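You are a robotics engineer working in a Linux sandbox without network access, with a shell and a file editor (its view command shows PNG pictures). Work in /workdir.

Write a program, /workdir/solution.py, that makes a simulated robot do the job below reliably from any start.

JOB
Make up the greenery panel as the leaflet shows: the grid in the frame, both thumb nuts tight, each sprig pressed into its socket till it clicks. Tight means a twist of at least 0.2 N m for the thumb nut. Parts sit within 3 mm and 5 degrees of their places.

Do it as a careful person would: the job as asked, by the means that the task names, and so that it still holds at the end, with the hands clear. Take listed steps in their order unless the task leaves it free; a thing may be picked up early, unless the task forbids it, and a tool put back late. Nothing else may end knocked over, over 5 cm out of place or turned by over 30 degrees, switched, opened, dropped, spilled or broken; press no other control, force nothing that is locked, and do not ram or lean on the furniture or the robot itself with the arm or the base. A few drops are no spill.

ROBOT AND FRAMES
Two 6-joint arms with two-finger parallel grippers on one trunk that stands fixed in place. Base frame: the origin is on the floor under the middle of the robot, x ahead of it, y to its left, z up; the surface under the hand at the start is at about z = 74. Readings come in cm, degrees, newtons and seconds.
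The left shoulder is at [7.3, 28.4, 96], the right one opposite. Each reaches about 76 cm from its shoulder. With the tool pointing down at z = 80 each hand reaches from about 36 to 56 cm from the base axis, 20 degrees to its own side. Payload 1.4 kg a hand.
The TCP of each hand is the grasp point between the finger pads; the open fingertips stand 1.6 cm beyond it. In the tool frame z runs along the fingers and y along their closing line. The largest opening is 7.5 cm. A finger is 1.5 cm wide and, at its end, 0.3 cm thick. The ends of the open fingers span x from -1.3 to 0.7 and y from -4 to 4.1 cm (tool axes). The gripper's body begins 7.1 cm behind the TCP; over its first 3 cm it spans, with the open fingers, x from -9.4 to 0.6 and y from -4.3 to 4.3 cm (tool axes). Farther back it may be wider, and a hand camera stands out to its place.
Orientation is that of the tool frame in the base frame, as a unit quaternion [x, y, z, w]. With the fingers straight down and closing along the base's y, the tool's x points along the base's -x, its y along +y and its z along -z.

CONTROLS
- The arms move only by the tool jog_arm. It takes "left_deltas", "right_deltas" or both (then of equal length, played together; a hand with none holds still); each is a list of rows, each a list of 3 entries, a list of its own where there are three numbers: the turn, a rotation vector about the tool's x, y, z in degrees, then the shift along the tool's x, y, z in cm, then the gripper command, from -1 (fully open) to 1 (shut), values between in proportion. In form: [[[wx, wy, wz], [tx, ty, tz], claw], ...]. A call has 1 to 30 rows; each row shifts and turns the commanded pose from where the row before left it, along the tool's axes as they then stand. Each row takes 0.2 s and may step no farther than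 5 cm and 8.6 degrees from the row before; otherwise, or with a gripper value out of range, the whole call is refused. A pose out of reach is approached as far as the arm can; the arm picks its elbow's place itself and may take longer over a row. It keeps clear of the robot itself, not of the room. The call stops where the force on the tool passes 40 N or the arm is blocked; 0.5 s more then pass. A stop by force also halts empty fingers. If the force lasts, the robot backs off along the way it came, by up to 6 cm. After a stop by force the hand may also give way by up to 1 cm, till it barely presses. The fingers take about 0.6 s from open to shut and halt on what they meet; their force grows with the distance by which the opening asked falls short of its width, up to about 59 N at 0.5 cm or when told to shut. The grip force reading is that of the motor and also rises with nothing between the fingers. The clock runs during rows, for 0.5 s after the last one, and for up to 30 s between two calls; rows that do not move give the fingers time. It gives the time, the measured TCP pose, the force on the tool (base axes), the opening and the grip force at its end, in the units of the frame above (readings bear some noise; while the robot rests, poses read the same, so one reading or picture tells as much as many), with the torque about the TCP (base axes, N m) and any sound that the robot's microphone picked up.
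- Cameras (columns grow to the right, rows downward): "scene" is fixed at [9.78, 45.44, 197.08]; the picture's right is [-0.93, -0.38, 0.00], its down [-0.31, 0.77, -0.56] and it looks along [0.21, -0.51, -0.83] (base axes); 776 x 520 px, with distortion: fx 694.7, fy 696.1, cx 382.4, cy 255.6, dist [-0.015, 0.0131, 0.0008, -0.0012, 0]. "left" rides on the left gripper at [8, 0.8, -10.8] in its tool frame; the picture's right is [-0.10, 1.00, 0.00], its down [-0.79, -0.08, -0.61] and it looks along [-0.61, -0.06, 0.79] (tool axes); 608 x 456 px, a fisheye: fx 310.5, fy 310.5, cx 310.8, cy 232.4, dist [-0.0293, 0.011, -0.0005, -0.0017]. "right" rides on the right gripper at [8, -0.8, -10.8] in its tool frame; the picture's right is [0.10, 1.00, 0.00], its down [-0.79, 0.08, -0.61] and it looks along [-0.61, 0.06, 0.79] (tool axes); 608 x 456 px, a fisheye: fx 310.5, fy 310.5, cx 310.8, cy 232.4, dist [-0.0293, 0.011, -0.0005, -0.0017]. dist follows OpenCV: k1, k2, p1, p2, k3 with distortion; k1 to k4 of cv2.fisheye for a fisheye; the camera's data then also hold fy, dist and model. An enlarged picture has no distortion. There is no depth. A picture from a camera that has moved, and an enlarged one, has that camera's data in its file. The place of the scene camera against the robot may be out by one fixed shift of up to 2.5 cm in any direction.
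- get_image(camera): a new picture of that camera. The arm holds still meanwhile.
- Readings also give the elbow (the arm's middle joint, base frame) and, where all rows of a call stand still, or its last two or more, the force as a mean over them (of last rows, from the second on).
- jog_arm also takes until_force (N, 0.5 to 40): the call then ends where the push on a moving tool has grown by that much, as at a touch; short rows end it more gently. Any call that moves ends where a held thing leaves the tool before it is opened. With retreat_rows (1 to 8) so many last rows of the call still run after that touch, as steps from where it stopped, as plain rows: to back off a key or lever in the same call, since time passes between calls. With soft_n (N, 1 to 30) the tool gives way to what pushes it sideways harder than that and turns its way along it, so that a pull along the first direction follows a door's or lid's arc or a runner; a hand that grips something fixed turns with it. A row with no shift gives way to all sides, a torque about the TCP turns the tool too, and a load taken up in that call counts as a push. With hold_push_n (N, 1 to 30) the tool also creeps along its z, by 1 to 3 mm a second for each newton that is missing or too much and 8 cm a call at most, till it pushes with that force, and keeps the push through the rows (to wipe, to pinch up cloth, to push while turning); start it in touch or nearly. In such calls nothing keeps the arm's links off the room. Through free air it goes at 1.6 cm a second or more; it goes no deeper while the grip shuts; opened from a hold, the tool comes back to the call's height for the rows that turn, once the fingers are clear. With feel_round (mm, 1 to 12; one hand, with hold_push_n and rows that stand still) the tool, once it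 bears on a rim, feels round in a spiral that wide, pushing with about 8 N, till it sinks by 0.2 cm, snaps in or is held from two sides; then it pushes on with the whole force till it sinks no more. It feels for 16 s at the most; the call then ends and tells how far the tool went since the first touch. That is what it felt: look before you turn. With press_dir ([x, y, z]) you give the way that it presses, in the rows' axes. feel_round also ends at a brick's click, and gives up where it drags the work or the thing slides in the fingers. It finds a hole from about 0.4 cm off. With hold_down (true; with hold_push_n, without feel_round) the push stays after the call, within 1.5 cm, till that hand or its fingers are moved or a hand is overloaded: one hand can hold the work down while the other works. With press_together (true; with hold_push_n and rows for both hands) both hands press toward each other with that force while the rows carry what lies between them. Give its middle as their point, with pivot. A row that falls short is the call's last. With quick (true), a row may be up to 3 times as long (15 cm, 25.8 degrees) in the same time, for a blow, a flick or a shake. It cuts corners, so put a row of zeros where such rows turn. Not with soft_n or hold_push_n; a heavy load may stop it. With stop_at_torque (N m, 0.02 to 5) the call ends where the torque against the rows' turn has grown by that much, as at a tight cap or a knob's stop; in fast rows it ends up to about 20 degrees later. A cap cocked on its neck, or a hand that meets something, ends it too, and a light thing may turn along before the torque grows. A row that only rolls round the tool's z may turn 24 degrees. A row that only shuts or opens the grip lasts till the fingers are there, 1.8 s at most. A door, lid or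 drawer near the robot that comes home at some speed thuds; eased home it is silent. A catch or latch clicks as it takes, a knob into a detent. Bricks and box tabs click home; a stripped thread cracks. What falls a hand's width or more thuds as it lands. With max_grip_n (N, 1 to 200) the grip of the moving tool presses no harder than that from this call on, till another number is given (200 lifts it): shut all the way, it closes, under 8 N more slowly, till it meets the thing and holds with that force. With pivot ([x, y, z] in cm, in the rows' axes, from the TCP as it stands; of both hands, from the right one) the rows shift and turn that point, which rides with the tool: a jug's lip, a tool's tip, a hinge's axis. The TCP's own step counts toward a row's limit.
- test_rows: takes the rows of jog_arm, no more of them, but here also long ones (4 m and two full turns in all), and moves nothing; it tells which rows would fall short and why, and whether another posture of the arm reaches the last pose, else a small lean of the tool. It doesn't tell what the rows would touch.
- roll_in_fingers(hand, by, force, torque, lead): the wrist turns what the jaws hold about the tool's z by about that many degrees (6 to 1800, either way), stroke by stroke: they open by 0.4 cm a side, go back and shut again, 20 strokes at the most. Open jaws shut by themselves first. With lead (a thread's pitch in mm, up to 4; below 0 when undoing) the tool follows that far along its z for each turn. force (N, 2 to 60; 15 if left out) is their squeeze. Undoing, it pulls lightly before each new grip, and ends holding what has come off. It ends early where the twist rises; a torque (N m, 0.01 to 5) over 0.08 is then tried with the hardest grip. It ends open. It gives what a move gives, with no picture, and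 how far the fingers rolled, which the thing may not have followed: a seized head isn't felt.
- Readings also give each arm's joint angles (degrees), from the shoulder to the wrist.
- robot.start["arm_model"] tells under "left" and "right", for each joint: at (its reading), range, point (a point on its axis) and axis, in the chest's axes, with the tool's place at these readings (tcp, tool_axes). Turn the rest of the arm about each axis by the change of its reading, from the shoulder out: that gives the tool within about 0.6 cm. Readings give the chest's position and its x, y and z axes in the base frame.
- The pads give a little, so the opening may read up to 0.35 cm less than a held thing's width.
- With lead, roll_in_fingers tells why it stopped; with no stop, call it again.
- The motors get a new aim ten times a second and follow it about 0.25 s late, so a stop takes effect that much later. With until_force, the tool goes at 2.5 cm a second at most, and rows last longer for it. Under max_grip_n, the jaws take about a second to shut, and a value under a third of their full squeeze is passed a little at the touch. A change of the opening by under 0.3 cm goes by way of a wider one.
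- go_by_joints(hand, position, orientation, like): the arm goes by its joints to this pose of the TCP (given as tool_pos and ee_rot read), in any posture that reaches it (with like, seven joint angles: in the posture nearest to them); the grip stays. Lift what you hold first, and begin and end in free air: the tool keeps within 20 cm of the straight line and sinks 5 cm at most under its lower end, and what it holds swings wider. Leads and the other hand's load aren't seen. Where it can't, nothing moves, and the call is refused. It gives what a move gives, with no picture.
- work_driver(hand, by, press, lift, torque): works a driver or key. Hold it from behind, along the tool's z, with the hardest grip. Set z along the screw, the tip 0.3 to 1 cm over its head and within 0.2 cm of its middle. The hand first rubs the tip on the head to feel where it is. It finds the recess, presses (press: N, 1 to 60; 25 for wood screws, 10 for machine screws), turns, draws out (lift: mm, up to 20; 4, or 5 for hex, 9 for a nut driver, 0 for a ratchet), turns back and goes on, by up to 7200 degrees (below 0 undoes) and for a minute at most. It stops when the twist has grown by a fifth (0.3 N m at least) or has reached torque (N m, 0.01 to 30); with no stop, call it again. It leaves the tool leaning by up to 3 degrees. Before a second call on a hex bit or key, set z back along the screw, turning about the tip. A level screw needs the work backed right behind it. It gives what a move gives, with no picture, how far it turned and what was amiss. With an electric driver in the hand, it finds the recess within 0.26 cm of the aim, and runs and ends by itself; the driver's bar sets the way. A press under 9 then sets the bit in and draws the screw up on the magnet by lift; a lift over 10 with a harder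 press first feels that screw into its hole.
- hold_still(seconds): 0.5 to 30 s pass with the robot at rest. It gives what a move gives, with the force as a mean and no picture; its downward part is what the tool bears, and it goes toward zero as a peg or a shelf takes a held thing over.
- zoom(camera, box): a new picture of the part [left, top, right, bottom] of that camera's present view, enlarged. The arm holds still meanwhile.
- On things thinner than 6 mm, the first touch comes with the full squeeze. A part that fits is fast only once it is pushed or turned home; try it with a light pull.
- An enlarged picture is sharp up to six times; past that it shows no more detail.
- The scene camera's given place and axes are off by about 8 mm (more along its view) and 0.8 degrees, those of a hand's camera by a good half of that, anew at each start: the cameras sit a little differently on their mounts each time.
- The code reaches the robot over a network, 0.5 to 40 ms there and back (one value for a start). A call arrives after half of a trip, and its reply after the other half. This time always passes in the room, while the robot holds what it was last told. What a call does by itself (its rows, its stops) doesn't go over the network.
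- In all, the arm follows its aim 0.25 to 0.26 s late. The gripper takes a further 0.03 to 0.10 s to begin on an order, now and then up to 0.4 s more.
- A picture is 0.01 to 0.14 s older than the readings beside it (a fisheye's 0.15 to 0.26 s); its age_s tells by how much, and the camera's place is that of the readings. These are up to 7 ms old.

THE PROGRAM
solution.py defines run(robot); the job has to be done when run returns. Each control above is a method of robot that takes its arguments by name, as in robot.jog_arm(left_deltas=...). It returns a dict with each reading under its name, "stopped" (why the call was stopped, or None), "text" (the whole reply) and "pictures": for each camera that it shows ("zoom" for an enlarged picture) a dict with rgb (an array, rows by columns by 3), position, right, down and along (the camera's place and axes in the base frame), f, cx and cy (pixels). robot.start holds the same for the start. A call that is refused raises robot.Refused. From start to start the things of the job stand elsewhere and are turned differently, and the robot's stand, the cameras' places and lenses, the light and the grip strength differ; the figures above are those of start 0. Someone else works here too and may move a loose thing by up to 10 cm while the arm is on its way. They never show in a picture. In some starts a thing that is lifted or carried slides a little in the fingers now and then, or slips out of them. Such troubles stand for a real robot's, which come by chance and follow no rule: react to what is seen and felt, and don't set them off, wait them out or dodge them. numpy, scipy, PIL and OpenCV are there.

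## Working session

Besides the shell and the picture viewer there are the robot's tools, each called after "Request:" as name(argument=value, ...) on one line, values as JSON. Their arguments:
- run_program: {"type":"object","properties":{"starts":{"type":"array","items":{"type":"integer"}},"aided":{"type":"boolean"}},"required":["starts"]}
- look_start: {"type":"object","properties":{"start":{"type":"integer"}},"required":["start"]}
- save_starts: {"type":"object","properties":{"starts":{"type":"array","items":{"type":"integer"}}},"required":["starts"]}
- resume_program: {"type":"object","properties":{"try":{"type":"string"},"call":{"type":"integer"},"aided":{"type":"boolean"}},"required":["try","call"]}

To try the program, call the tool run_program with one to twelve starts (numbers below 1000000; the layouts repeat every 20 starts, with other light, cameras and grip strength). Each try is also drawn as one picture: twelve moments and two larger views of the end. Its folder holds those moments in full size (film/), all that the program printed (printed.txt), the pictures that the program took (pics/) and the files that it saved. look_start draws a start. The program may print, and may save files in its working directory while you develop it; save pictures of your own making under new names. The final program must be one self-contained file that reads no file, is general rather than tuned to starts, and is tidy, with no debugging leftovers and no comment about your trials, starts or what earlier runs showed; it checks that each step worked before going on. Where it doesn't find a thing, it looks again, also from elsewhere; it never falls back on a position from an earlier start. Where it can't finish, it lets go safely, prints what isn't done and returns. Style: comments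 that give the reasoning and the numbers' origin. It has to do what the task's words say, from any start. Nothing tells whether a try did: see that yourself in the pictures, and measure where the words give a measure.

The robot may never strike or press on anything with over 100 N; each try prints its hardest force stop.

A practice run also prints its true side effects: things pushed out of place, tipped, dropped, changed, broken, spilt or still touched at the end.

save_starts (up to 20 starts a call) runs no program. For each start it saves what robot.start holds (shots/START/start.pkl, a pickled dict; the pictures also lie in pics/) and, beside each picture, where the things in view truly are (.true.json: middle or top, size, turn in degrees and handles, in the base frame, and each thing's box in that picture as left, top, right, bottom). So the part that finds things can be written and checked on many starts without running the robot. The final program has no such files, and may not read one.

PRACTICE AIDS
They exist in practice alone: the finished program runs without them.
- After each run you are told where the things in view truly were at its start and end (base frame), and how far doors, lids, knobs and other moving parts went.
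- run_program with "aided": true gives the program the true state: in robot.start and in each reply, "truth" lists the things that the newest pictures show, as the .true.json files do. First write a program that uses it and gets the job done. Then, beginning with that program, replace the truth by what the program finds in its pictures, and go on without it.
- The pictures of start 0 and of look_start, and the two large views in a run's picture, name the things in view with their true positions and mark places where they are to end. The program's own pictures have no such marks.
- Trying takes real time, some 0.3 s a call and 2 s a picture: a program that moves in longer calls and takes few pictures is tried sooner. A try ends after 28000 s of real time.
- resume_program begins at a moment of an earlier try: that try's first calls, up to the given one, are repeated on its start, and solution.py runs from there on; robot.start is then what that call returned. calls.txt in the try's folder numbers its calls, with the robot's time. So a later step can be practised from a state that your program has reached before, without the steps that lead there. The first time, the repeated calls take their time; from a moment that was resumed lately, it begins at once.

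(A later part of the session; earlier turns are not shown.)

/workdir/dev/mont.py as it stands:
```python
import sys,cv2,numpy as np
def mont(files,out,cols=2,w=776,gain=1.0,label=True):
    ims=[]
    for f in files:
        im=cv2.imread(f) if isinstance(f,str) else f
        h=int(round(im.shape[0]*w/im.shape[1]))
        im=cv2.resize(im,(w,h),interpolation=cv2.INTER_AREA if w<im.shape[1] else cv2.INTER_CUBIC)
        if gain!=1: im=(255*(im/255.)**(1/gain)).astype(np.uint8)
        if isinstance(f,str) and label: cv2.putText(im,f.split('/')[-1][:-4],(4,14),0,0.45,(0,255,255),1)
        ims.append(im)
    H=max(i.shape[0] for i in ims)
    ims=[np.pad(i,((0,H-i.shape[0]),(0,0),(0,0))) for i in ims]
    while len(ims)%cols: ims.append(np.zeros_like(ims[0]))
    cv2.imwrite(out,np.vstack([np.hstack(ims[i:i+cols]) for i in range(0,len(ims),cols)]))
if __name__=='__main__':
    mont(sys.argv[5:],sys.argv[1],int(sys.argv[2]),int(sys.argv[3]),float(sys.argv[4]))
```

```bash
cd /workdir; cat runs/003_start32/printed.txt | tr -d ' ' | cut -c1-420
```

```text
/workdir/runs/003_start322
[[0,0,0],[0,0,0],-1]10.7[26.61,-29.26,102.22][-0.003,1.0,0.001,0.003][-0.1,-0.5,0.2][-0.02,0.01,-0.01][1.7,-4.4,0.0,99.1,84.9,89.9,1.4][]0.53
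time_s:0.7
left_tool_pos:[27.36,-1.19,95.81]
left_ee_rot:[0.003,1.0,-0.001,0.003]
left_wrist_force:[-0.9,0.3,-0.1]
left_meanforce:[-0.14,-0.15,-0.19]
left_moment:[-0.03,-0.03,0.0]
left_finger_gap:7.5
left_grasp_force:0.0
left_jointangles:[50.5,29.8,0.0,71.8,78.1,90.1,50.2]
left_elbow:[15.62,18.3,118.9]
right_tool_pos:[26.61,-29.26,102.22]
right_ee_rot:[-0.003,1.0,0.001,0.003]
right_wrist_force:[-0.1,-0.5,0.2]
right_meanforce:[-0.47,-0.1,0.35]
right_moment:[-0.02,0.01,-0.01]
right_finger_gap:7.5
right_grasp_force:0.0
right_jointangles:[1.7,-4.4,0.0,99.1,84.9,89.9,1.4]
right_elbow:[6.01,-30.0,122.29]
rightjointsallowaturnaboutthetool'szof:[120.0,-130.0]
chestposition:[-0.01,0.01,96.0]
chestaxes:[[1.0,0.0,0.0],[0.0,1.0,0.0],[0.0,0.0,1.0]]['stopped','text','time_s','left_tool_pos','left_ee_rot','left_wrist_force','left_meanforce','left_moment','left_finger_gap','left_grasp_force','left_jointangles','left_elbow','right_tool_pos','right_ee_rot','right_wrist_force','right_meanforce','right_moment','right_finger_gap','right_grasp_force','right_jointangles','right_elbow',"rightjointsallowaturnaboutthetoo
[[0,0,0],[0,0,0],-1]11.5[26.61,-29.26,102.21][-0.003,1.0,0.001,0.003][-0.7,-0.1,0.4][0.02,-0.01,0.02][1.7,-4.4,0.0,99.1,84.9,89.9,1.4][]0.52
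[[0,0,0],[0,0,0],-1]12.2[26.61,-29.26,102.21][-0.003,1.0,0.001,0.003][0.1,0.0,-0.6][0.0,0.0,-0.04][1.7,-4.4,0.0,99.1,84.9,89.9,1.4][]0.51
[[0,0,0],[-2,0,2],-1]63.9[38.55,-29.19,90.28][0.0,1.0,0.001,0.002][-3.2,0.0,-0.4][0.05,-0.01,0.01][1.2,23.1,0.0,94.3,62.3,89.9,1.2][]1.13
[[0,0,0],[0,0,0],-1]14.6[38.55,-29.19,90.28][0.0,1.0,0.001,0.002][-2.1,0.4,0.1][0.0,-0.02,-0.02][1.2,23.1,0.0,94.3,62.3,89.9,1.2][]0.44
[[0,0,0],[0,0,0],-1]15.3[38.56,-29.19,90.28][0.0,1.0,0.001,0.003][-1.7,0.6,-0.1][0.02,0.01,-0.02][1.2,23.1,0.0,94.3,62.3,89.9,1.2][]0.44
[[0,0,0],[0.15,0,0],-1]16.1[38.55,-29.17,90.31][0.0,1.0,0.001,0.003][0.5,0.4,1.4][-0.02,-0.01,0.0][1.2,23.1,0.0,94.3,62.4,89.9,1.2][]0.7
[[0,0,0],[0.15,0,0],-1]16.8[38.46,-29.18,90.24][0.0,1.0,0.001,0.001][2.4,-0.4,0.5][0.01,0.0,0.0][1.2,23.0,0.0,94.6,62.3,89.9,1.2][]0.39
[[0,0,0],[0.15,0,0],-1]17.5[38.19,-29.24,90.17][0.0,1.0,0.001,-0.001][1.8,0.2,0.6][0.02,0.01,-0.03][1.1,22.6,0.0,95.3,62.1,89.9,1.1][]0.47
[[0,0,0],[0.15,0,0],-1]18.2[38.05,-29.21,90.25][-0.001,1.0,0.001,-0.001][2.3,-0.1,-0.4][0.0,0.06,0.0][1.2,22.3,0.0,95.6,62.2,89.9,1.1][]0.39
[[0,0,0],[0.15,0,0],-1]18.9[37.8,-29.2,90.19][-0.001,1.0,0.001,-0.001][2.1,0.7,-0.5][0.01,0.03,-0.02][1.2,21.8,0.0,96.4,61.8,89.9,1.1][]0.42
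[[0,0,0],[0.15,0,0],-1]19.7[37.72,-29.19,90.22][-0.001,1.0,0.001,-0.001][2.4,-0.7,-0.8][0.01,0.06,-0.01][1.2,21.6,0.0,96.6,61.9,89.9,1.1][]0.42
[[0,0,0],[0.15,0,0],-1]110.4[37.55,-29.15,90.17][-0.002,1.0,0.001,-0.001][2.2,0.4,-0.3][0.05,0.01,-0.01][1.3,21.3,0.0,97.1,61.6,89.9,1.1][]0.38
[[0,0,0],[-0.15,0,0],-1]111.1[37.63,-29.24,90.22][-0.001,1.0,0.001,0.0][-1.6,0.2,-1.1][-0.03,-0.02,-0.01][1.2,21.4,0.0,97.0,61.7,89.9,1.1][]0.68
[[0,0,0],[-0.15,0,0],-1]111.8[37.84,-29.22,90.26][-0.001,1.0,0.001,0.002][-2.1,0.2,0.0][-0.02,0.02,0.0][1.2,21.5,0.0,96.5,61.7,89.9,1.1][]0.34
[[0,0,0],[-0.15,0,0],-1]112.6[38.07,-29.23,90.29][-0.001,1.0,0.001,0.003][-2.4,0.6,0.0][0.01,-0.01,-0.01][1.2,21.9,0.0,96.0,61.7,89.9,1.1][]0.38
[[0,0,0],[-0.15,0,0],-1]113.3[38.27,-29.24,90.27][-0.001,1.0,0.001,0.004][-2.0,-0.5,0.1][-0.02,-0.02,-0.04][1.2,22.3,0.0,95.5,61.8,89.9,1.1][]0.49
[[0,0,0],[-0.15,0,0],-1]114.0[38.48,-29.18,90.28][-0.001,1.0,0.001,0.005][-2.1,-0.5,-0.4][0.02,-0.02,0.01][1.2,22.6,0.0,94.9,61.9,89.9,1.1][]0.39
[[0,0,0],[-0.15,0,0],-1]114.7[38.6,-29.16,90.27][-0.001,1.0,0.001,0.005][-1.7,0.2,-0.4][0.0,-0.05,-0.02][1.2,22.9,0.0,94.6,62.0,89.9,1.1][]0.33
[[0,0,0],[-0.15,0,0],-1]115.4[38.76,-29.21,90.23][-0.001,1.0,0.001,0.005][-2.3,0.1,0.5][0.02,0.0,0.02][1.2,23.2,0.0,94.2,62.0,89.9,1.1][]0.33
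[[0,0,0],[0,0.15,0],-1]116.2[38.81,-29.09,90.24][-0.002,1.0,0.001,0.005][-2.3,-0.3,-1.0][0.0,-0.01,-0.04][1.4,23.4,0.0,94.0,62.1,89.9,1.1][]0.63
[[0,0,0],[0,0.15,0],-1]116.9[38.77,-28.94,90.25][-0.004,1.0,0.001,0.005][0.8,-0.3,-0.4][-0.02,0.01,-0.03][1.6,23.3,0.0,94.0,62.1,89.9,1.2][]0.36
[[0,0,0],[0,0.15,0],-1]117.6[38.78,-28.72,90.22][-0.005,1.0,0.002,0.004][-2.0,0.0,-0.7][0.03,0.01,0.0][1.9,23.3,0.0,94.1,62.1,89.9,1.4][]0.44
[[0,0,0],[0,0.15,0],-1]118.3[38.76,-28.59,90.23][-0.005,1.0,0.002,0.005][-0.9,-1.1,0.3][-0.01,-0.03,0.03][2.2,23.3,0.0,94.1,62.1,89.9,1.6][]0.36
[[0,0,0],[0,0.15,0],-1]119.0[38.78,-28.42,90.22][-0.005,1.0,0.002,0.005][-0.9,-1.0,-0.4][0.0,-0.04,0.02][2.4,23.3,0.0,94.1,62.1,89.8,1.9][]0.46
[[0,0,0],[0,0.15,0],-1]119.8[38.73,-28.27,90.24][-0.004,1.0,0.002,0.004][0.4,-0.7,0.2][-0.01,-0.02,0.03][2.6,23.3,0.0,94.1,62.1,89.8,2.1][]0.36
[[0,0,0],[0,0.15,0],-1]120.5[38.7,-28.13,90.21][-0.004,1.0,0.002,0.004][-1.3,0.0,0.2][0.01,-0.03,0.02][2.9,23.3,0.0,94.1,62.1,89.8,2.4][]0.49
[[0,0,0],[0,-0.15,0],-1]121.2[38.72,-28.23,90.21][-0.004,1.0,0.002,0.004][-1.1,0.0,-0.1][0.0,-0.03,0.04][2.7,23.3,0.0,94.1,62.1,89.8,2.3][]0.68
[[0,0,0],[0,-0.15,0],-1]121.9[38.72,-28.41,90.2][-0.002,1.0,0.002,0.004][0.7,1.1,1.4][0.02,0.02,0.02][2.4,23.3,0.0,94.2,62.0,89.8,2.3][]0.41
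[[0,0,0],[0,-0.15,0],-1]122.6[38.7,-28.54,90.25][0.0,1.0,0.002,0.004][-1.3,0.0,0.3][-0.03,-0.06,0.01][2.2,23.3,0.0,94.0,62.2,89.9,2.2][]0.38
[[0,0,0],[0,-0.15,0],-1]123.4[38.79,-28.62,90.34][0.0,1.0,0.002,0.004][-2.3,0.4,-0.2][0.0,0.01,-0.01][2.0,23.3,0.0,93.8,62.4,89.9,2.1][]0.37
[[0,0,0],[0,-0.15,0],-1]124.1[38.81,-28.77,90.3][0.0,1.0,0.002,0.004][0.1,0.5,0.3][-0.02,0.01,-0.02][1.8,23.3,0.0,93.8,62.3,89.9,1.8][]0.33
[[0,0,0],[0,-0.15,0],-1]124.8[38.81,-29.03,90.36][0.0,1.0,0.001,0.004][-0.3,0.4,0.0][0.0,0.0,-0.05][1.4,23.3,0.0,93.8,62.4,89.9,1.4][]0.35
[[0,0,0],[0,-0.15,0],-1]125.5[38.74,-29.13,90.25][0.0,1.0,0.001,0.004][1.0,0.6,1.2][-0.02,0.03,-0.01][1.3,23.3,0.0,94.0,62.3,89.9,1.3][]0.37
[[0,0,0],[0,0,0.15],-1]126.2[38.69,-29.13,90.2][0.0,1.0,0.001,0.003][-1.9,-0.9,0.3][0.01,0.0,-0.01][1.3,23.4,0.0,94.1,62.3,89.9,1.3][]0.74
[[0,0,0],[0,0,0.15],-1]127.0[38.65,-29.11,90.11][-0.001,1.0,0.001,0.003][0.0,0.1,0.8][-0.03,0.04,-0.02][1.3,23.4,0.0,94.3,62.0,89.9,1.3][]0.4
[[0,0,0],[0,0,0.15],-1]127.7[38.57,-29.18,89.86][0.0,1.0,0.001,0.002][-1.0,-0.9,0.5][-0.01,0.01,-0.04][1.2,23.4,0.0,94.9,61.5,89.9,1.2][]0.4
[[0,0,0],[0,0,0.15],-1]128.4[38.58,-29.2,89.78][0.0,1.0,0.001,0.002][-1.5,0.3,0.2][-0.03,0.02,-0.02][1.2,23.4,0.0,95.0,61.3,89.9,1.2][]0.45
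[[0,0,0],[0,0,0.15],-1]129.1[38.6,-29.14,89.65][0.0,1.0,0.001,0.001][-1.4,-0.2,0.7][0.0,0.02,0.02][1.3,23.7,0.0,95.0,61.2,89.9,1.2][]0.47
[[0,0,0],[0,0,0.15],-1]129.9[38.62,-29.17,89.56][0.0,1.0,0.001,0.002][0.1,-0.4,0.2][0.0,-0.01,-0.04][1.2,23.7,0.0,95.2,60.9,89.9,1.2][]0.4
[[0,0,0],[0,0,0.15],-1]130.6[38.59,-29.12,89.24][-0.001,1.0,0.001,0.002][1.4,-0.4,1.5][0.01,0.03,-0.03][1.3,23.8,0.0,95.8,60.3,89.9,1.2][]0.36
[[0,0,0],[0,0,-0.15],-1]131.3[38.6,-29.15,89.29][0.0,1.0,0.001,0.002][-0.6,0.5,-0.3][0.01,0.02,-0.04][1.3,23.8,0.0,95.7,60.4,89.9,1.2][]0.79
[[0,0,0],[0,0,-0.15],-1]132.0[38.68,-29.18,89.42][0.0,1.0,0.001,0.003][-1.2,0.6,-0.5][-0.03,-0.02,-0.03][1.2,23.8,0.0,95.4,60.5,89.9,1.2][]0.43
[[0,0,0],[0,0,-0.15],-1]132.7[38.65,-29.23,89.48][0.0,1.0,0.001,0.002][-0.2,0.2,-1.2][-0.01,0.01,0.04][1.2,23.7,0.0,95.3,60.7,89.9,1.2][]0.34
[[0,0,0],[0,0,-0.15],-1]133.5[38.66,-29.16,89.71][-0.001,1.0,0.001,0.002][0.1,0.8,-1.4][0.02,0.01,-0.03][1.2,23.7,0.0,94.8,61.3,89.9,1.2][]0.35
[[0,0,0],[0,0,-0.15],-1]134.2[38.73,-29.15,89.81][-0.001,1.0,0.001,0.002][0.6,-0.2,0.0][0.02,-0.04,0.0][1.3,23.7,0.0,94.5,61.6,89.9,1.2][]0.37
[[0,0,0],[0,0,-0.15],-1]134.9[38.74,-29.17,89.95][-0.001,1.0,0.001,0.003][0.0,0.7,-1.0][0.0,-0.04,-0.06][1.2,23.6,0.0,94.4,61.7,89.9,1.2][]0.35
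[[0,0,0],[0,0,-0.15],-1]135.6[38.76,-29.19,90.19][0.0,1.0,0.001,0.002][0.2,0.2,-1.8][0.01,-0.01,-0.01][1.2,23.6,0.0,93.9,62.3,89.9,1.1][]0.35
[[1.0,0,0],[0,0,0],-1]136.4[38.74,-29.17,90.28][-0.002,1.0,-0.005,0.003][-0.5,-0.8,0.3][-0.03,-0.04,0.04][1.6,23.3,0.0,94.0,62.3,90.6,1.3][]0.87
[[1.0,0,0],[0,0,0],-1]137.1[38.7,-29.2,90.31][-0.005,1.0,-0.012,0.003][-2.1,-0.1,0.2][0.01,-0.03,0.05][2.0,23.3,0.0,93.9,62.5,91.4,1.4][]0.4
[[1.0,0,0],[0,0,0],-1]137.8[38.68,-29.21,90.3][-0.005,1.0,-0.023,0.004][-2.4,-0.4,-1.2][0.02,-0.01,-0.02][2.5,23.3,0.0,93.9,62.5,92.7,2.0][]0.37
[[-1.0,0,0],[0,0,0],-1]138.5[38.71,-29.24,90.3][-0.001,1.0,-0.018,0.004][-1.2,0.2,0.5][0.0,-0.05,0.01][2.1,23.3,0.0,93.9,62.4,92.1,2.0][]0.41
[[-1.0,0,0],[0,0,0],-1]139.2[38.72,-29.15,90.31][0.001,1.0,-0.008,0.003][-1.7,-0.2,-1.3][-0.03,0.0,-0.03][1.7,23.3,0.0,93.9,62.5,90.9,1.8][]0.61
[[-1.0,0,0],[0,0,0],-1]140.0[38.73,-29.23,90.31][0.001,1.0,-0.001,0.003][-1.5,0.2,0.1][0.0,0.0,-0.01][1.3,23.3,0.0,93.8,62.5,90.1,1.4][]0.43
[[0,1.0,0],[0,0,0],-1]140.7[38.75,-29.19,90.24][0.0,1.0,0.0,-0.004][-1.9,0.6,-1.6][0.02,0.0,-0.03][1.3,24.2,0.0,93.0,63.3,90.0,1.2][]0.5
[[0,1.0,0],[0,0,0],-1]141.4[38.86,-29.26,90.26][-0.002,1.0,0.0,-0.011][1.3,0.5,1.0][-0.02,0.0,-0.07][1.2,25.1,0.0,91.7,64.4,90.0,1.0][]0.78
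[[0,1.0,0],[0,0,0],-1]142.1[38.72,-29.32,90.26][-0.001,1.0,0.0,-0.019][-3.5,-0.2,-0.3][-0.02,-0.01,-0.02][1.0,25.7,0.0,91.0,65.4,89.9,1.0][]0.39
[[0,-1.0,0],[0,0,0],-1]142.8[38.56,-29.32,90.23][0.0,1.0,0.002,-0.018][2.2,0.4,0.6][-0.01,0.01,0.0][0.9,25.3,0.0,91.8,65.0,89.7,0.9][]0.37
[[0,-1.0,0],[0,0,0],-1]143.6[38.6,-29.22,90.2][-0.002,1.0,0.001,-0.008][3.0,0.6,1.2][-0.02,0.02,0.04][1.2,24.4,0.0,92.9,63.7,89.9,1.0][]0.36
[[0,-1.0,0],[0,0,0],-1]144.3[38.55,-29.31,90.23][-0.001,1.0,0.002,-0.001][3.7,0.2,-0.1][-0.02,-0.01,-0.03][1.0,23.5,0.0,94.0,62.6,89.8,0.9][]0.36
[[0,0,1.0],[0,0,0],-1]145.0[38.51,-29.18,90.24][0.002,1.0,0.0,-0.001][3.0,0.1,1.1][0.02,0.0,-0.01][1.2,23.4,0.0,94.1,62.6,89.9,1.4][]0.36
[[0,0,1.0],[0,0,0],-1]145.7[38.6,-29.25,90.27][0.011,1.0,0.001,0.002][-2.4,0.3,-0.6][0.02,0.01,0.02][1.0,23.2,0.0,94.2,62.4,89.9,2.3][]0.45
[[0,0,1.0],[0,0,0],-1]146.4[38.63,-29.29,90.29][0.021,1.0,0.001,0.003][-0.1,0.8,-0.1][0.0,-0.01,0.05][0.8,23.1,0.0,94.2,62.3,89.9,3.2][]0.77
[[0,0,-1.0],[0,0,0],-1]147.2[38.67,-29.26,90.29][0.018,1.0,0.001,0.004][-3.2,0.4,-1.0][0.01,-0.01,-0.03][0.9,23.2,0.0,94.1,62.3,89.9,3.0][]0.37
[[0,0,-1.0],[0,0,0],-1]147.9[38.69,-29.21,90.27][0.01,1.0,0.001,0.004][0.3,0.1,0.4][0.01,0.01,-0.02][1.0,23.2,0.0,94.2,62.2,89.9,2.2][]0.37
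[[0,0,-1.0],[0,0,0],-1]148.6[38.67,-29.22,90.28][0.0,1.0,0.001,0.004][-0.6,0.0,0.1][0.03,0.0,-0.04][1.1,23.1,0.0,94.2,62.3,89.9,1.2][]0.4
[[0,0,0],[0,0,0],-1]349.7[38.67,-29.22,90.28][0.0,1.0,0.001,0.004][-0.3,-0.7,0.1][0.02,0.0,-0.05][1.2,23.1,0.0,94.2,62.3,89.9,1.2][]0.51
time_s:49.7
left_tool_pos:[27.36,-1.19,95.8]
left_ee_rot:[0.003,1.0,-0.001,0.003]
left_wrist_force:[-0.6,1.1,-0.9]
left_meanforce:[-0.22,0.29,0.03]
left_moment:[0.04,-0.04,-0.01]
left_finger_gap:7.5
left_grasp_force:0.0
left_jointangles:[50.5,29.9,0.0,71.8,78.1,90.1,50.2]
left_elbow:[15.62,18.3,118.9]
right_tool_pos:[38.67,-29.22,90.28]
right_ee_rot:[0.0,1.0,0.001,0.004]
right_wrist_force:[-0.3,-0.7,0.1]
right_meanforce:[-0.42,-0.42,-0.25]
right_moment:[0.02,0.0,-0.05]
right_finger_gap:7.5
right_grasp_force:0.0
right_jointangles:[1.2,23.1,0.0,94.2,62.3,89.9,1.2]
right_elbow:[18.39,-29.7,120.3]
rightjointsallowaturnaboutthetool'szof:[120.0,-120.0]
chestposition:[-0.01,0.01,96.0]
chestaxes:[[1.0,0.0,0.0],[0.0,1.0,0.0],[0.0,0.0,1.0]]
1.076599359512329taken['stopped','text','taken','truth','pictures']
0.91792273521423342.84times;ithasanf,cxandcyofitsown['stopped','text','2.84times;ithasanf,cxandcyofitsown','truth','pictures'](608,608,3){'position':array([30.62,-29.96,101.]),'right':array([-0.0953,0.9954,0.0022]),'down':array([0.7824,0.0736,0.6184]),'along':array([0.6154,0.0607,-0.7859]),'f':882.5,'cx':339.3,'cy':327.2,'age_s':0.17}
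0.90123844146728520.46times;ithasanf,cxandcyofitsown['stopped','text','0.46times;ithasanf,cxandcyofitsown','truth','pictures'](608,608,3){'position':array([30.62,-29.96,101.]),'right':array([-0.0953,0.9954,0.0022]),'down':array([0.7824,0.0736,0.6184]),'along':array([0.6154,0.0607,-0.7859]),'f':141.7,'cx':303.8,'cy':303.8,'age_s':0.19}
0.78896284103393552.13times;ithasanf,cxandcyofitsown['stopped','text','2.13times;ithasanf,cxandcyofitsown','truth','pictures'](608,608,3){'position':array([30.62,-29.96,101.]),'right':array([-0.0953,0.9954,0.0022]),'down':array([0.7824,0.0736,0.6184]),'along':array([0.6154,0.0607,-0.7859]),'f':662.8,'cx':753.2,'cy':562.5,'age_s':0.177}
[[0,0,0],[0,0,0],1]151.1[38.74,-29.25,90.3][0.0,1.0,0.001,0.004][-1.7,-0.3,-0.1][-0.01,0.0,-0.05][1.1,23.2,0.0,94.0,62.3,89.9,1.1][]0.6
time_s:51.1
left_tool_pos:[27.36,-1.19,95.8]
left_ee_rot:[0.003,1.0,-0.001,0.003]
left_wrist_force:[-0.6,-0.3,-0.1]
left_meanforce:[0.12,-0.03,0.09]
left_moment:[0.01,-0.03,0.01]
left_finger_gap:7.5
left_grasp_force:0.2
left_jointangles:[50.5,29.9,0.0,71.8,78.1,90.1,50.2]
left_elbow:[15.62,18.3,118.9]
right_tool_pos:[38.74,-29.25,90.3]
right_ee_rot:[0.0,1.0,0.001,0.004]
right_wrist_force:[-1.7,-0.3,-0.1]
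right_meanforce:[-1.69,-0.02,-0.06]
right_moment:[-0.01,0.0,-0.05]
right_finger_gap:0.0
right_grasp_force:38.4
right_jointangles:[1.1,23.2,0.0,94.0,62.3,89.9,1.1]
right_elbow:[18.42,-29.8,120.3]
rightjointsallowaturnaboutthetool'szof:[120.0,-120.0]
chestposition:[-0.01,0.01,96.0]
chestaxes:[[1.0,0.0,0.0],[0.0,1.0,0.0],[0.0,0.0,1.0]]True16
righthandwouldfallshort:row1(row1:joint4atitsend(1isattheshoulder);shortby27.1cmand0.0degrees;noclearposturereachesthelastposefromhere)['stopped','text','righthandwouldfallshort','truth','pictures']
```

```bash
cd /workdir/runs/003_start32/pics; ls; python3 /workdir/dev/mont.py /workdir/view/a.png 3 520 1.6 $(ls *.png | tail -5) 000_scene.png; cat 000_scene.json; cd /workdir; python3 -c "
import pickle,numpy as np
from scipy.spatial.transform import Rotation as R
np.set_printoptions(precision=3,suppress=True)
for s in range(6):
    d=pickle.load(open(f'shots/{s}/start.pkl','rb'))
    for h in ('left','right'):
        p=d['pictures'][h]; m=d['arm_model'][h]
        Rt=np.array(m['tool_axes']).T
        print(s,h,Rt.T@(p['position']-d[h+'_tool_pos']),Rt.T@p['along'],Rt.T@p['right'],p['f'],p['cx'],p['cy'],p['dist'],p['rgb'].shape)
"
```

```text
000_left.json
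000_left.png
000_right.json
000_right.png
000_scene.json
000_scene.png
077_right.json
077_right.png
078_zoom.json
078_zoom.png
079_zoom.json
079_zoom.png
080_zoom.json
080_zoom.png
083_zoom.json
083_zoom.png
{"position": [-5.45, -104.33, 182.94], "right": [0.8085, -0.5885, 0.0], "down": [-0.4492, -0.6171, -0.6461], "along": [0.3802, 0.5224, -0.7633], "f": 694.7, "cx": 382.4, "cy": 255.6, "fy": 696.1, "dist": [-0.015, 0.0131, 0.0008, -0.0012, 0], "model": "radial", "age_s": 0.031}0 left [  8.07    0.836 -10.764] [-0.609 -0.06   0.791] [-0.098  0.995 -0.   ] 310.5 310.8 232.4 [-0.029  0.011 -0.001 -0.002] (456, 608, 3)
0 right [  7.979  -0.71  -10.807] [-0.609  0.06   0.791] [ 0.097  0.995 -0.   ] 310.5 310.8 232.4 [-0.029  0.011 -0.001 -0.002] (456, 608, 3)
1 left [  7.892   0.761 -10.757] [-0.608 -0.061  0.792] [-0.098  0.995  0.001] 310.5 310.8 232.4 [-0.029  0.011 -0.001 -0.002] (456, 608, 3)
1 right [  7.964  -0.801 -10.799] [-0.608  0.059  0.792] [0.097 0.995 0.001] 310.5 310.8 232.4 [-0.029  0.011 -0.001 -0.002] (456, 608, 3)
2 left [  8.101   0.724 -10.742] [-0.608 -0.06   0.791] [-0.1    0.995 -0.001] 310.5 310.8 232.4 [-0.029  0.011 -0.001 -0.002] (456, 608, 3)
2 right [  8.046  -0.76  -10.767] [-0.609  0.06   0.791] [ 0.096  0.995 -0.001] 310.5 310.8 232.4 [-0.029  0.011 -0.001 -0.002] (456, 608, 3)
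3 left [  7.85    0.726 -10.742] [-0.609 -0.06   0.791] [-0.098  0.995 -0.   ] 310.5 310.8 232.4 [-0.029  0.011 -0.001 -0.002] (456, 608, 3)
3 right [  7.961  -0.854 -10.793] [-0.609  0.059  0.791] [0.097 0.995 0.   ] 310.5 310.8 232.4 [-0.029  0.011 -0.001 -0.002] (456, 608, 3)
4 left [  8.055   0.911 -10.731] [-0.61  -0.061  0.79 ] [-0.1    0.995 -0.001] 310.5 310.8 232.4 [-0.029  0.011 -0.001 -0.002] (456, 608, 3)
4 right [  7.937  -0.691 -10.791] [-0.61   0.059  0.79 ] [ 0.096  0.995 -0.   ] 310.5 310.8 232.4 [-0.029  0.011 -0.001 -0.002] (456, 608, 3)
5 left [  7.899   0.905 -10.738] [-0.609 -0.061  0.791] [-0.098  0.995  0.001] 310.5 310.8 232.4 [-0.029  0.011 -0.001 -0.002] (456, 608, 3)
5 right [  7.884  -0.794 -10.802] [-0.609  0.058  0.791] [0.097 0.995 0.002] 310.5 310.8 232.4 [-0.029  0.011 -0.001 -0.002] (456, 608, 3)
```

View /workdir/view/a.png

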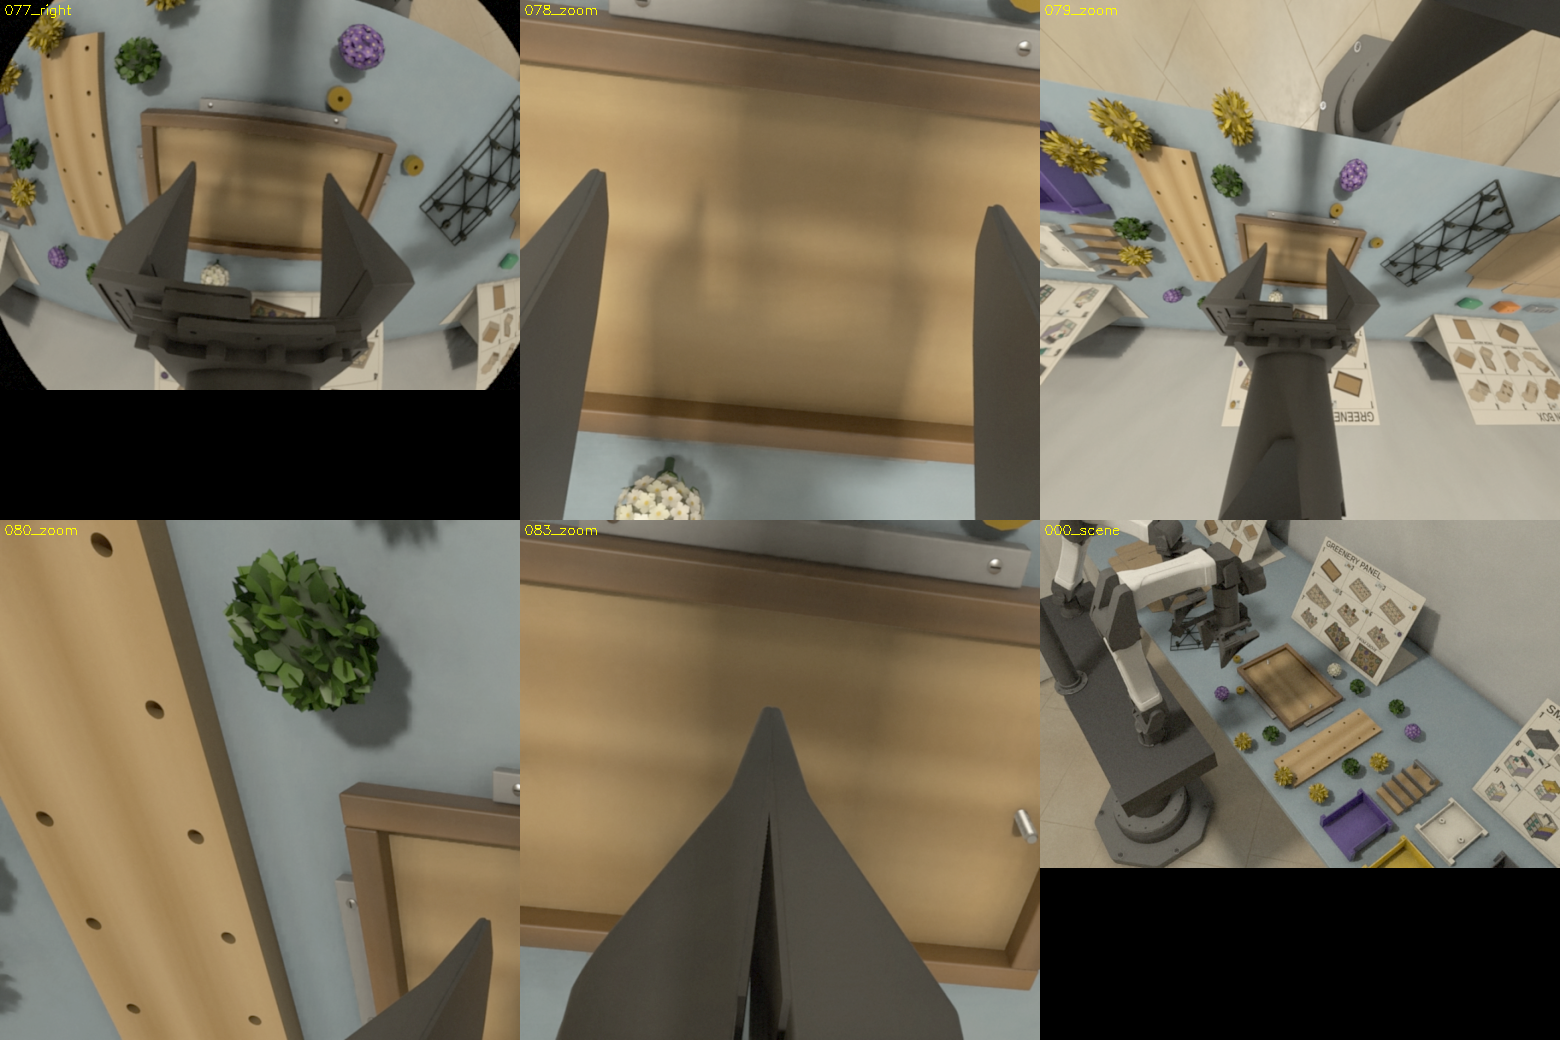

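```bash
cd /workdir && python3 -c "
import pickle,numpy as np
np.set_printoptions(precision=3,suppress=True)
o=[]
for s in range(20):
    d=pickle.load(open(f'shots/{s}/start.pkl','rb'))
    for h in ('left','right'):
        m=d['arm_model'][h]; P=np.array(m['point']); A=np.array(m['axis']); q=np.array(m['at']); Rt=np.array(m['tool_axes']).T; t=np.array(m['tcp'])
        n=A[1]; u=np.cross(n,[0,0,1.])
        az=np.degrees(np.arctan2(u[1],u[0]))
        ang=lambda v: np.degrees(np.arctan2(v@u,v[2]))
        W=P[5]+A[5]*((P[6]-P[5])@A[5])
        z=Rt[:,2]; x=Rt[:,0]
        sg=-1 if h=='left' else 1
        j5=np.degrees(np.arcsin(z@n)); a5=np.cross(z,n); a5/=np.linalg.norm(a5)
        j6=np.degrees(np.arctan2(np.cross(-a5,x)@z,-a5@x))
        o.append([az-sg*q[0],(P[1]-P[0])@u,np.linalg.norm(P[3]-P[1]),np.linalg.norm(P[4]-P[3]),np.linalg.norm(W-P[4]),ang(P[3]-P[1])-q[1],ang(P[4]-P[3])-q[1]-q[3],(ang(W-P[4])-q[1]-q[3]-q[4]+180)%360-180,*(Rt.T@(t-W)),(W-P[0])@n,j5+sg*(q[5]-90),j6-sg*q[6]])
o=np.array(o); print(o.mean(0)); print(o.std(0))
"
cat > dev/base.py <<'E'
import numpy as np, cv2, json, pickle, time
from scipy.spatial.transform import Rotation
UP=np.array([0,0,1.])
def unit(v):
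    v=np.asarray(v,float); return v/np.linalg.norm(v,axis=-1,keepdims=True)
def rot(v): return Rotation.from_rotvec(v,degrees=True).as_matrix()
def rotvec(R): return Rotation.from_matrix(R).as_rotvec(degrees=True)
def pose(R,p):
    T=np.eye(4); T[:3,:3]=R; T[:3,3]=p; return T
def inv(T): return pose(T[:3,:3].T,-T[:3,:3].T@T[:3,3])
def apply(T,P): return np.asarray(P,float)@T[:3,:3].T+T[:3,3]
DOWN=np.diag([-1.,1,-1])
SG={'left':-1,'right':1}
def fk(h,q):
    sg=SG[h]; Rz=rot([0,0,sg*q[0]]); u=Rz[:,0]
    d=lambda a: u*np.sin(np.radians(a))+UP*np.cos(np.radians(a))
    W=np.array([6,-30.*sg,96])+2*u+26.4*d(q[1])+25.22*d(q[1]+q[2]-13.76)+7.38*d(q[1]+q[2]+q[3])
    R=Rz@rot([0,q[1]+q[2]+q[3],0])@rot([sg*(q[4]-90),0,0])@rot([0,0,sg*q[5]])
    return pose(R,W+R@[4.4,0,16.64])
def ik(h,T):
    sg=SG[h]; R=T[:3,:3]; W=T[:3,3]-R@[4.4,0,16.64]-[6,-30.*sg,96]
    az=np.arctan2(W[1],W[0]); Rl=rot([0,0,-np.degrees(az)])@R
    p,j5,j6=Rotation.from_matrix(Rl).as_euler('YXZ',degrees=True); p%=360
    r=np.hypot(W[0],W[1])-2-7.38*np.sin(np.radians(p)); z=W[2]-7.38*np.cos(np.radians(p))
    c=(r*r+z*z-26.4**2-25.22**2)/(2*26.4*25.22)
    if abs(c)>1: return None
    e=np.arccos(c); j2=np.degrees(np.arctan2(r,z)-np.arctan2(25.22*np.sin(e),26.4+25.22*c)); j3=np.degrees(e)+13.76
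    return np.array([sg*np.degrees(az),j2,j3,p-j2-j3,90+sg*j5,sg*j6])
LO=np.array([-148,-88,22,-88,2,-118.]);HI=np.array([173,118,175,88,178,118.])
def ok(h,T,m=3):
    q=ik(h,T); return q is not None and np.all(q>LO+m) and np.all(q<HI-m)
class Cam:
    def __init__(s,p):
        s.rgb=p['rgb']; s.T=pose(Rotation.from_matrix(np.array([p['right'],p['down'],p['along']],float).T).as_matrix(),p['position'])
        s.f=np.array([p['f'],p.get('fy',p['f'])]); s.c=np.array([p['cx'],p['cy']]); s.model=p.get('model'); s.k=np.array(p.get('dist',[]),float)
    def proj_c(s,P):
        P=np.asarray(P,float)
        if s.model=='fisheye':
            r=np.hypot(P[...,0],P[...,1])+1e-9; t=np.arctan2(r,P[...,2]); t2=np.minimum(t,1.45)**2; k=s.k
            xy=P[...,:2]*(t*(1+t2*(k[0]+t2*(k[1]+t2*(k[2]+t2*k[3]))))/r)[...,None]
        else:
            xy=P[...,:2]/np.maximum(P[...,2:],1e-3)
            if s.model:
                k=s.k; x,y=xy[...,0],xy[...,1]; r2=x*x+y*y; g=1+r2*(k[0]+r2*(k[1]+r2*k[4]))
                xy=np.stack([x*g+2*k[2]*x*y+k[3]*(r2+2*x*x),y*g+k[2]*(r2+2*y*y)+2*k[3]*x*y],-1)
        return xy*s.f+s.c
    def proj(s,P): return s.proj_c(apply(inv(s.T),P))
    def ray_c(s,uv):
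        xy=(np.asarray(uv,float)-s.c)/s.f
        if s.model=='fisheye':
            d=np.linalg.norm(xy,axis=-1,keepdims=True)+1e-9; t=d.copy(); k=s.k
            for _ in range(6):
                t2=np.minimum(t,1.45)**2; t=d/(1+t2*(k[0]+t2*(k[1]+t2*(k[2]+t2*k[3]))))
            return np.concatenate([xy/d*np.sin(t),np.cos(t)],-1)
        v=np.concatenate([xy,np.ones_like(xy[...,:1])],-1)
        if s.model:
            for _ in range(4): v[...,:2]+=xy-(s.proj_c(v)-s.c)/s.f
        return unit(v)
    def ray(s,uv): return s.ray_c(uv)@s.T[:3,:3].T
    def hit(s,uv,z):
        d=s.ray(uv); return s.T[:3,3]+d*((z-s.T[2,3])/d[...,2:])
def load(path):
    p=json.load(open(path[:-4]+'.json')); p['rgb']=cv2.imread(path)[:,:,::-1].copy(); return Cam(p)
def MOUNT(h):
    s=-SG[h]; a=unit([-0.609,-0.06*s,0.791]); r=unit([-0.0975*s,0.995,0]); r=unit(r-a*(a@r))
    return pose(np.array([r,np.cross(a,r),a]).T,[8,0.8*s,-10.8])
class Arm:
    def __init__(s,robot,h):
        s.robot=robot; s.h=h; s.read(robot.start); s.cmd=s.T.copy(); s.claw=-1 if s.gap>7.2 else (1 if robot.start[h+'_grasp_force']>3 else 1-2*s.gap/7.5)
    def read(s,r):
        h=s.h; s.r=r; s.T=pose(Rotation.from_quat(r[h+'_ee_rot']).as_matrix(),r[h+'_tool_pos']); s.gap=r[h+'_finger_gap']; s.q=np.delete(r[h+'_joint angles'],2); s.F=np.array(r.get(h+'_mean force',r[h+'_wrist_force']))
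    def rows(s,rows,**k):
        for i in range(0,len(rows),30):
            r=s.robot.jog_arm(**{s.h+'_deltas':rows[i:i+30]},**k); s.read(r)
            if r['stopped']: break
        return r
    def line(s,Ts,step=3.,turn=7.,rest=0,**k):
        rows=[]; A=s.cmd
        for T in Ts if isinstance(Ts,list) else [Ts]:
            d=T[:3,3]-A[:3,3]; w=rotvec(A[:3,:3].T@T[:3,:3]); n=int(max(1,np.ceil(np.linalg.norm(d)/step),np.ceil(np.linalg.norm(w)/turn)))
            for i in range(n): rows.append([(w/n).tolist(),((A[:3,:3]@rot(w*i/n)).T@d/n).tolist(),s.claw])
            A=T
        rows+=[[[0,0,0],[0,0,0],s.claw]]*rest
        r=s.rows(rows,**k); s.cmd=A.copy()
        if r['stopped']: print('STOP',r['stopped']); s.cmd=s.T.copy()
        return r
    def joints(s,T,**k):
        a=ik(s.h,s.cmd); b=ik(s.h,T); n=int(np.ceil(np.abs(a-b).max()/6))+1
        return s.line([fk(s.h,a+(b-a)*t) for t in np.linspace(0,1,n+1)[1:]],step=4.5,turn=8.4,**k)
    def shift(s,d,**k):
        T=s.cmd.copy(); T[:3,3]+=d; return s.line(T,**k)
    def grip(s,gap,n=1,**k):
        s.claw=float(np.clip(1-2*gap/7.5,-1,1)); return s.rows([[[0,0,0],[0,0,0],s.claw]]*n,**k)
    def look(s): return Cam(s.robot.get_image(camera=s.h)['pictures'][s.h])
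def tool(az,tilt=0,roll=0):
    "fingers lean by tilt towards azimuth az, then rolled about themselves"
    return rot([0,0,az])@rot([0,-tilt,0])@DOWN@rot([0,0,roll])
E
cat > solution.py <<'E'
import sys; sys.path.insert(0,'/workdir/dev')
from base import *
def run(robot):
    g=[t for t in robot.start['truth'] if 'grid' in t['name']][0]; G=np.array(g['centre'])
    L,R=Arm(robot,'left'),Arm(robot,'right'); rng=np.random.default_rng(1); log=[]
    for a in (L,R): print(a.q,ik(a.h,a.T).round(1),(fk(a.h,a.q)-a.T)[:3,3].round(2))
    R.joints(fk('right',[-50,0,100,70,90,0]))
    for a in (L,R):
        n=0
        for it in range(100000):
            az=np.degrees(np.arctan2(G[1]+30*SG[a.h],G[0]-6))
            Rm=rot(rng.normal(0,18,3)*[1,1,0])@tool(az,rng.uniform(0,35),rng.uniform(-100,100))
            C=Rm@MOUNT(a.h)[:3,:3]; d=C@unit([rng.uniform(-.3,.3),rng.uniform(-.45,-.3),1])
            if d[2]>-0.5: continue
            T=pose(C,G-d*rng.uniform(22,34))@inv(MOUNT(a.h))
            if not ok(a.h,T,5) or T[2,3]<86 or T[0,3]>52 or T[0,3]<27: continue
            r=a.joints(T,rest=2)
            c=a.look(); log.append(dict(h=a.h,T=a.T,cmd=a.cmd,q=a.q,F=a.F,cam=c,g=g)); n+=1
            if n==30: break
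        a.joints(fk(a.h,[-50,0,100,70,90,0]))
    pickle.dump(log,open('log.pkl','wb'))
E
```

```text
[  0.001   2.     26.401  25.223   7.401   0.001 -13.761  -0.01    4.401
   0.001  16.631  -0.     -0.001  -0.001]
[0.003 0.003 0.003 0.004 0.004 0.009 0.01  0.03  0.005 0.003 0.004 0.003
 0.003 0.003]
```

Request:
run_program(starts=[12,13], aided=true)

```text
start 12: the program ran to its end; ended at 236 s after 125 calls; force stops 0; side effects: none; picture: runs/004_start12/film.png
truly, at the start (base frame, cm): lattice grid middle [41.6, 8.7, 74.9], turned -29.0 degrees; thumb nut middle [35.8, -21.7, 75.0], turned -166.0 degrees; thumb nut middle [41.9, -9.6, 75.0], turned -95.0 degrees; boxwood sprig middle [63.9, -42.7, 76.7], turned -23.0 degrees; purple flower sprig middle [30.0, -21.3, 76.7], turned 2.0 degrees; yellow grass sprig middle [26.0, -39.5, 76.7], turned -128.0 degrees; boxwood sprig middle [44.4, -62.7, 76.7], turned 180.0 degrees; yellow grass sprig middle [51.3, -66.0, 76.7], turned 52.0 degrees; white flower sprig middle [62.8, -33.4, 76.7], turned -171.0 degrees; yellow grass sprig middle [33.0, -63.7, 76.7], turned 94.0 degrees; boxwood sprig middle [33.5, -41.9, 76.7], turned -152.0 degrees; yellow grass sprig middle [28.7, -54.7, 76.7], turned -135.0 degrees; purple flower sprig middle [65.6, -64.1, 76.7], turned -155.0 degrees; boxwood sprig middle [68.0, -55.3, 76.7], turned -139.0 degrees; wall frame middle [49.2, -28.0, 75.3], turned -90.0 degrees; sprig holder middle [45.2, -53.0, 74.8], turned -90.0 degrees
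truly, at the end (base frame, cm): lattice grid middle [41.6, 8.7, 74.9], turned -29.0 degrees; thumb nut middle [35.8, -21.7, 75.0], turned -166.0 degrees; thumb nut middle [41.9, -9.6, 75.0], turned -95.0 degrees; boxwood sprig middle [63.9, -42.7, 76.7], turned -23.0 degrees; purple flower sprig middle [30.0, -21.3, 76.7], turned 2.0 degrees; yellow grass sprig middle [26.0, -39.5, 76.7], turned -128.0 degrees; boxwood sprig middle [44.4, -62.7, 76.7], turned 180.0 degrees; yellow grass sprig middle [51.3, -66.0, 76.7], turned 52.0 degrees; white flower sprig middle [62.8, -33.4, 76.7], turned -171.0 degrees; yellow grass sprig middle [33.0, -63.7, 76.7], turned 94.0 degrees; boxwood sprig middle [33.5, -41.9, 76.7], turned -152.0 degrees; yellow grass sprig middle [28.7, -54.7, 76.7], turned -135.0 degrees; purple flower sprig middle [65.6, -64.1, 76.7], turned -155.0 degrees; boxwood sprig middle [68.0, -55.3, 76.7], turned -139.0 degrees; brown box back wall middle [42.2, 45.9, 74.1], turned to -0.0 degrees (shut 90.0, open 0.0); brown box right front ear middle [31.5, 68.4, 74.1], turned to -0.0 degrees (shut 90.0, open 0.0)
truly, parts that move: brown box lid flap turns from 90 (shut) to 0 (open) degrees: 0 at the start, 0 to 0 on the way, 0 at the end; brown box right lid wing turns from 90 (shut) to 0 (open) degrees: 0 at the start, 0 to 0 on the way, 0 at the end; brown box lid turns from 90 (shut) to 0 (open) degrees: 0 at the start, 0 to 0 on the way, 0 at the end; brown box right back ear turns from 90 (shut) to 0 (open) degrees: 0 at the start, 0 to 0 on the way, 0 at the end; brown box right side turns from 90 (shut) to 0 (open) degrees: -0 at the start, -0 to -0 on the way, -0 at the end; brown box back wall turns from 90 (shut) to 0 (open) degrees: -0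 at the start, -0 to -0 on the way, -0 at the end; brown box right front ear turns from 90 (shut) to 0 (open) degrees: -0 at the start, -0 to -0 on the way, -0 at the end
[51.3 31.5 69.3 78.9 89.7 51. ] [51.2 31.5 69.2 79.  89.6 51. ] [-0.02 -0.   -0.03]
[-8.4  0.  99.4 80.2 90.  -8.7] [-8.4 -0.1 99.4 80.2 90.  -8.7] [ 0.01 -0.   -0.01]

start 13: the program ran to its end; ended at 237 s after 123 calls; force stops 0; side effects: none; picture: runs/004_start13/film.png
truly, at the start (base frame, cm): lattice grid middle [47.9, 8.0, 74.9], turned -5.0 degrees; thumb nut middle [29.4, -30.6, 75.0], turned -27.0 degrees; thumb nut middle [30.3, -7.3, 75.0], turned -119.0 degrees; boxwood sprig middle [32.1, -51.3, 77.1], turned -90.0 degrees; purple flower sprig middle [36.7, -58.4, 76.7], turned -52.0 degrees; yellow grass sprig middle [55.1, -53.6, 76.7], turned -22.0 degrees; boxwood sprig middle [56.1, -44.4, 76.7], turned 102.0 degrees; yellow grass sprig middle [27.5, -58.9, 76.7], turned 57.0 degrees; white flower sprig middle [39.4, -42.1, 76.7], turned -101.0 degrees; yellow grass sprig middle [55.1, -60.7, 76.7], turned 21.0 degrees; boxwood sprig middle [26.4, -22.6, 76.7], turned -55.0 degrees; yellow grass sprig middle [37.5, -51.3, 77.1], turned -90.0 degrees; purple flower sprig middle [30.1, -42.3, 76.7], turned -5.0 degrees; boxwood sprig middle [58.4, -32.7, 76.7], turned 111.0 degrees; purple tier middle [30.7, -70.0, 76.5], turned -90.0 degrees; sprig holder middle [40.2, -48.0, 74.8], turned -90.0 degrees
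truly, at the end (base frame, cm): lattice grid middle [47.9, 8.0, 74.9], turned -5.0 degrees; thumb nut middle [29.4, -30.6, 75.0], turned -27.0 degrees; thumb nut middle [30.3, -7.3, 75.0], turned -119.0 degrees; boxwood sprig middle [32.1, -51.3, 77.1], turned -90.0 degrees; purple flower sprig middle [36.7, -58.4, 76.7], turned -52.0 degrees; yellow grass sprig middle [55.1, -53.6, 76.7], turned -22.0 degrees; boxwood sprig middle [56.1, -44.4, 76.7], turned 102.0 degrees; yellow grass sprig middle [27.5, -58.9, 76.7], turned 57.0 degrees; white flower sprig middle [39.4, -42.1, 76.7], turned -101.0 degrees; yellow grass sprig middle [55.1, -60.7, 76.7], turned 21.0 degrees; boxwood sprig middle [26.4, -22.6, 76.7], turned -55.0 degrees; yellow grass sprig middle [37.5, -51.3, 77.1], turned -90.0 degrees; purple flower sprig middle [30.1, -42.3, 76.7], turned -5.0 degrees; boxwood sprig middle [58.4, -32.7, 76.7], turned 111.0 degrees; sprig holder middle [40.2, -48.0, 74.8], turned -90.0 degrees; purple tier middle [30.7, -70.0, 76.5], turned -90.0 degrees
truly, parts that move: brown box lid flap turns from 90 (shut) to 0 (open) degrees: 0 at the start, 0 to 0 on the way, 0 at the end; brown box left lid wing turns from 90 (shut) to 0 (open) degrees: 0 at the start, 0 to 0 on the way, 0 at the end; brown box lid turns from 90 (shut) to 0 (open) degrees: 0 at the start, 0 to 0 on the way, 0 at the end; brown box right back ear turns from 90 (shut) to 0 (open) degrees: 0 at the start, 0 to 0 on the way, 0 at the end; brown box right side turns from 90 (shut) to 0 (open) degrees: -0 at the start, -0 to -0 on the way, -0 at the end; brown box back wall turns from 90 (shut) to 0 (open) degrees: -0 at the start, -0 to -0 on the way, -0 at the end; brown box right lid wing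 turns from 90 (shut) to 0 (open) degrees: 0 at the start, 0 to 0 on the way, 0 at the end
[50.1 29.1 73.  77.8 89.6 49.8] [50.1 29.1 73.  77.8 89.6 49.8] [-0.    0.01 -0.  ]
[-58.9   0.9 100.3  78.4  90.5 -58.6] [-58.9   1.  100.4  78.4  90.6 -58.5] [ 0.01 -0.01  0.04]
```

```bash
cd /workdir; ls -ld --full-time runs/004*/*; cd runs/004_start12/pics;  python3 /workdir/dev/mont.py /workdir/view/a.png 3 520 1.3 $(ls *.png | sed -n '5p;9p;14p;40p;45p;50p')
```

```text
-rw-r--r-- 1 agent agent     2451 1970-01-01 00:00:00.000000000 +0000 runs/004_start12/calls.txt
drwxr-xr-x 2 agent agent     4096 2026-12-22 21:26:52.466658242 +0000 runs/004_start12/film
-rw-r--r-- 1 agent agent  1446798 1970-01-01 00:00:00.000000000 +0000 runs/004_start12/film.png
-rw-r--r-- 1 agent agent 49957184 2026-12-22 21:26:38.538657733 +0000 runs/004_start12/log.pkl
drwxr-xr-x 2 agent agent     4096 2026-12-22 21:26:35.429800381 +0000 runs/004_start12/pics
-rw-r--r-- 1 agent agent      168 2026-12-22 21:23:04.798649921 +0000 runs/004_start12/printed.txt
-rw-r--r-- 1 agent agent     1118 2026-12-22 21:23:04.171147283 +0000 runs/004_start12/solution.py
-rw-r--r-- 1 agent agent     2408 1970-01-01 00:00:00.000000000 +0000 runs/004_start13/calls.txt
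drwxr-xr-x 2 agent agent     4096 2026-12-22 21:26:53.278658271 +0000 runs/004_start13/film
-rw-r--r-- 1 agent agent  1383580 1970-01-01 00:00:00.000000000 +0000 runs/004_start13/film.png
-rw-r--r-- 1 agent agent 49957184 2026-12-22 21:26:39.062657752 +0000 runs/004_start13/log.pkl
drwxr-xr-x 2 agent agent     4096 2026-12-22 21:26:36.208185085 +0000 runs/004_start13/pics
-rw-r--r-- 1 agent agent      180 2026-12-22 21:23:06.226649973 +0000 runs/004_start13/printed.txt
-rw-r--r-- 1 agent agent     1118 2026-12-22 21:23:05.605325688 +0000 runs/004_start13/solution.py
```

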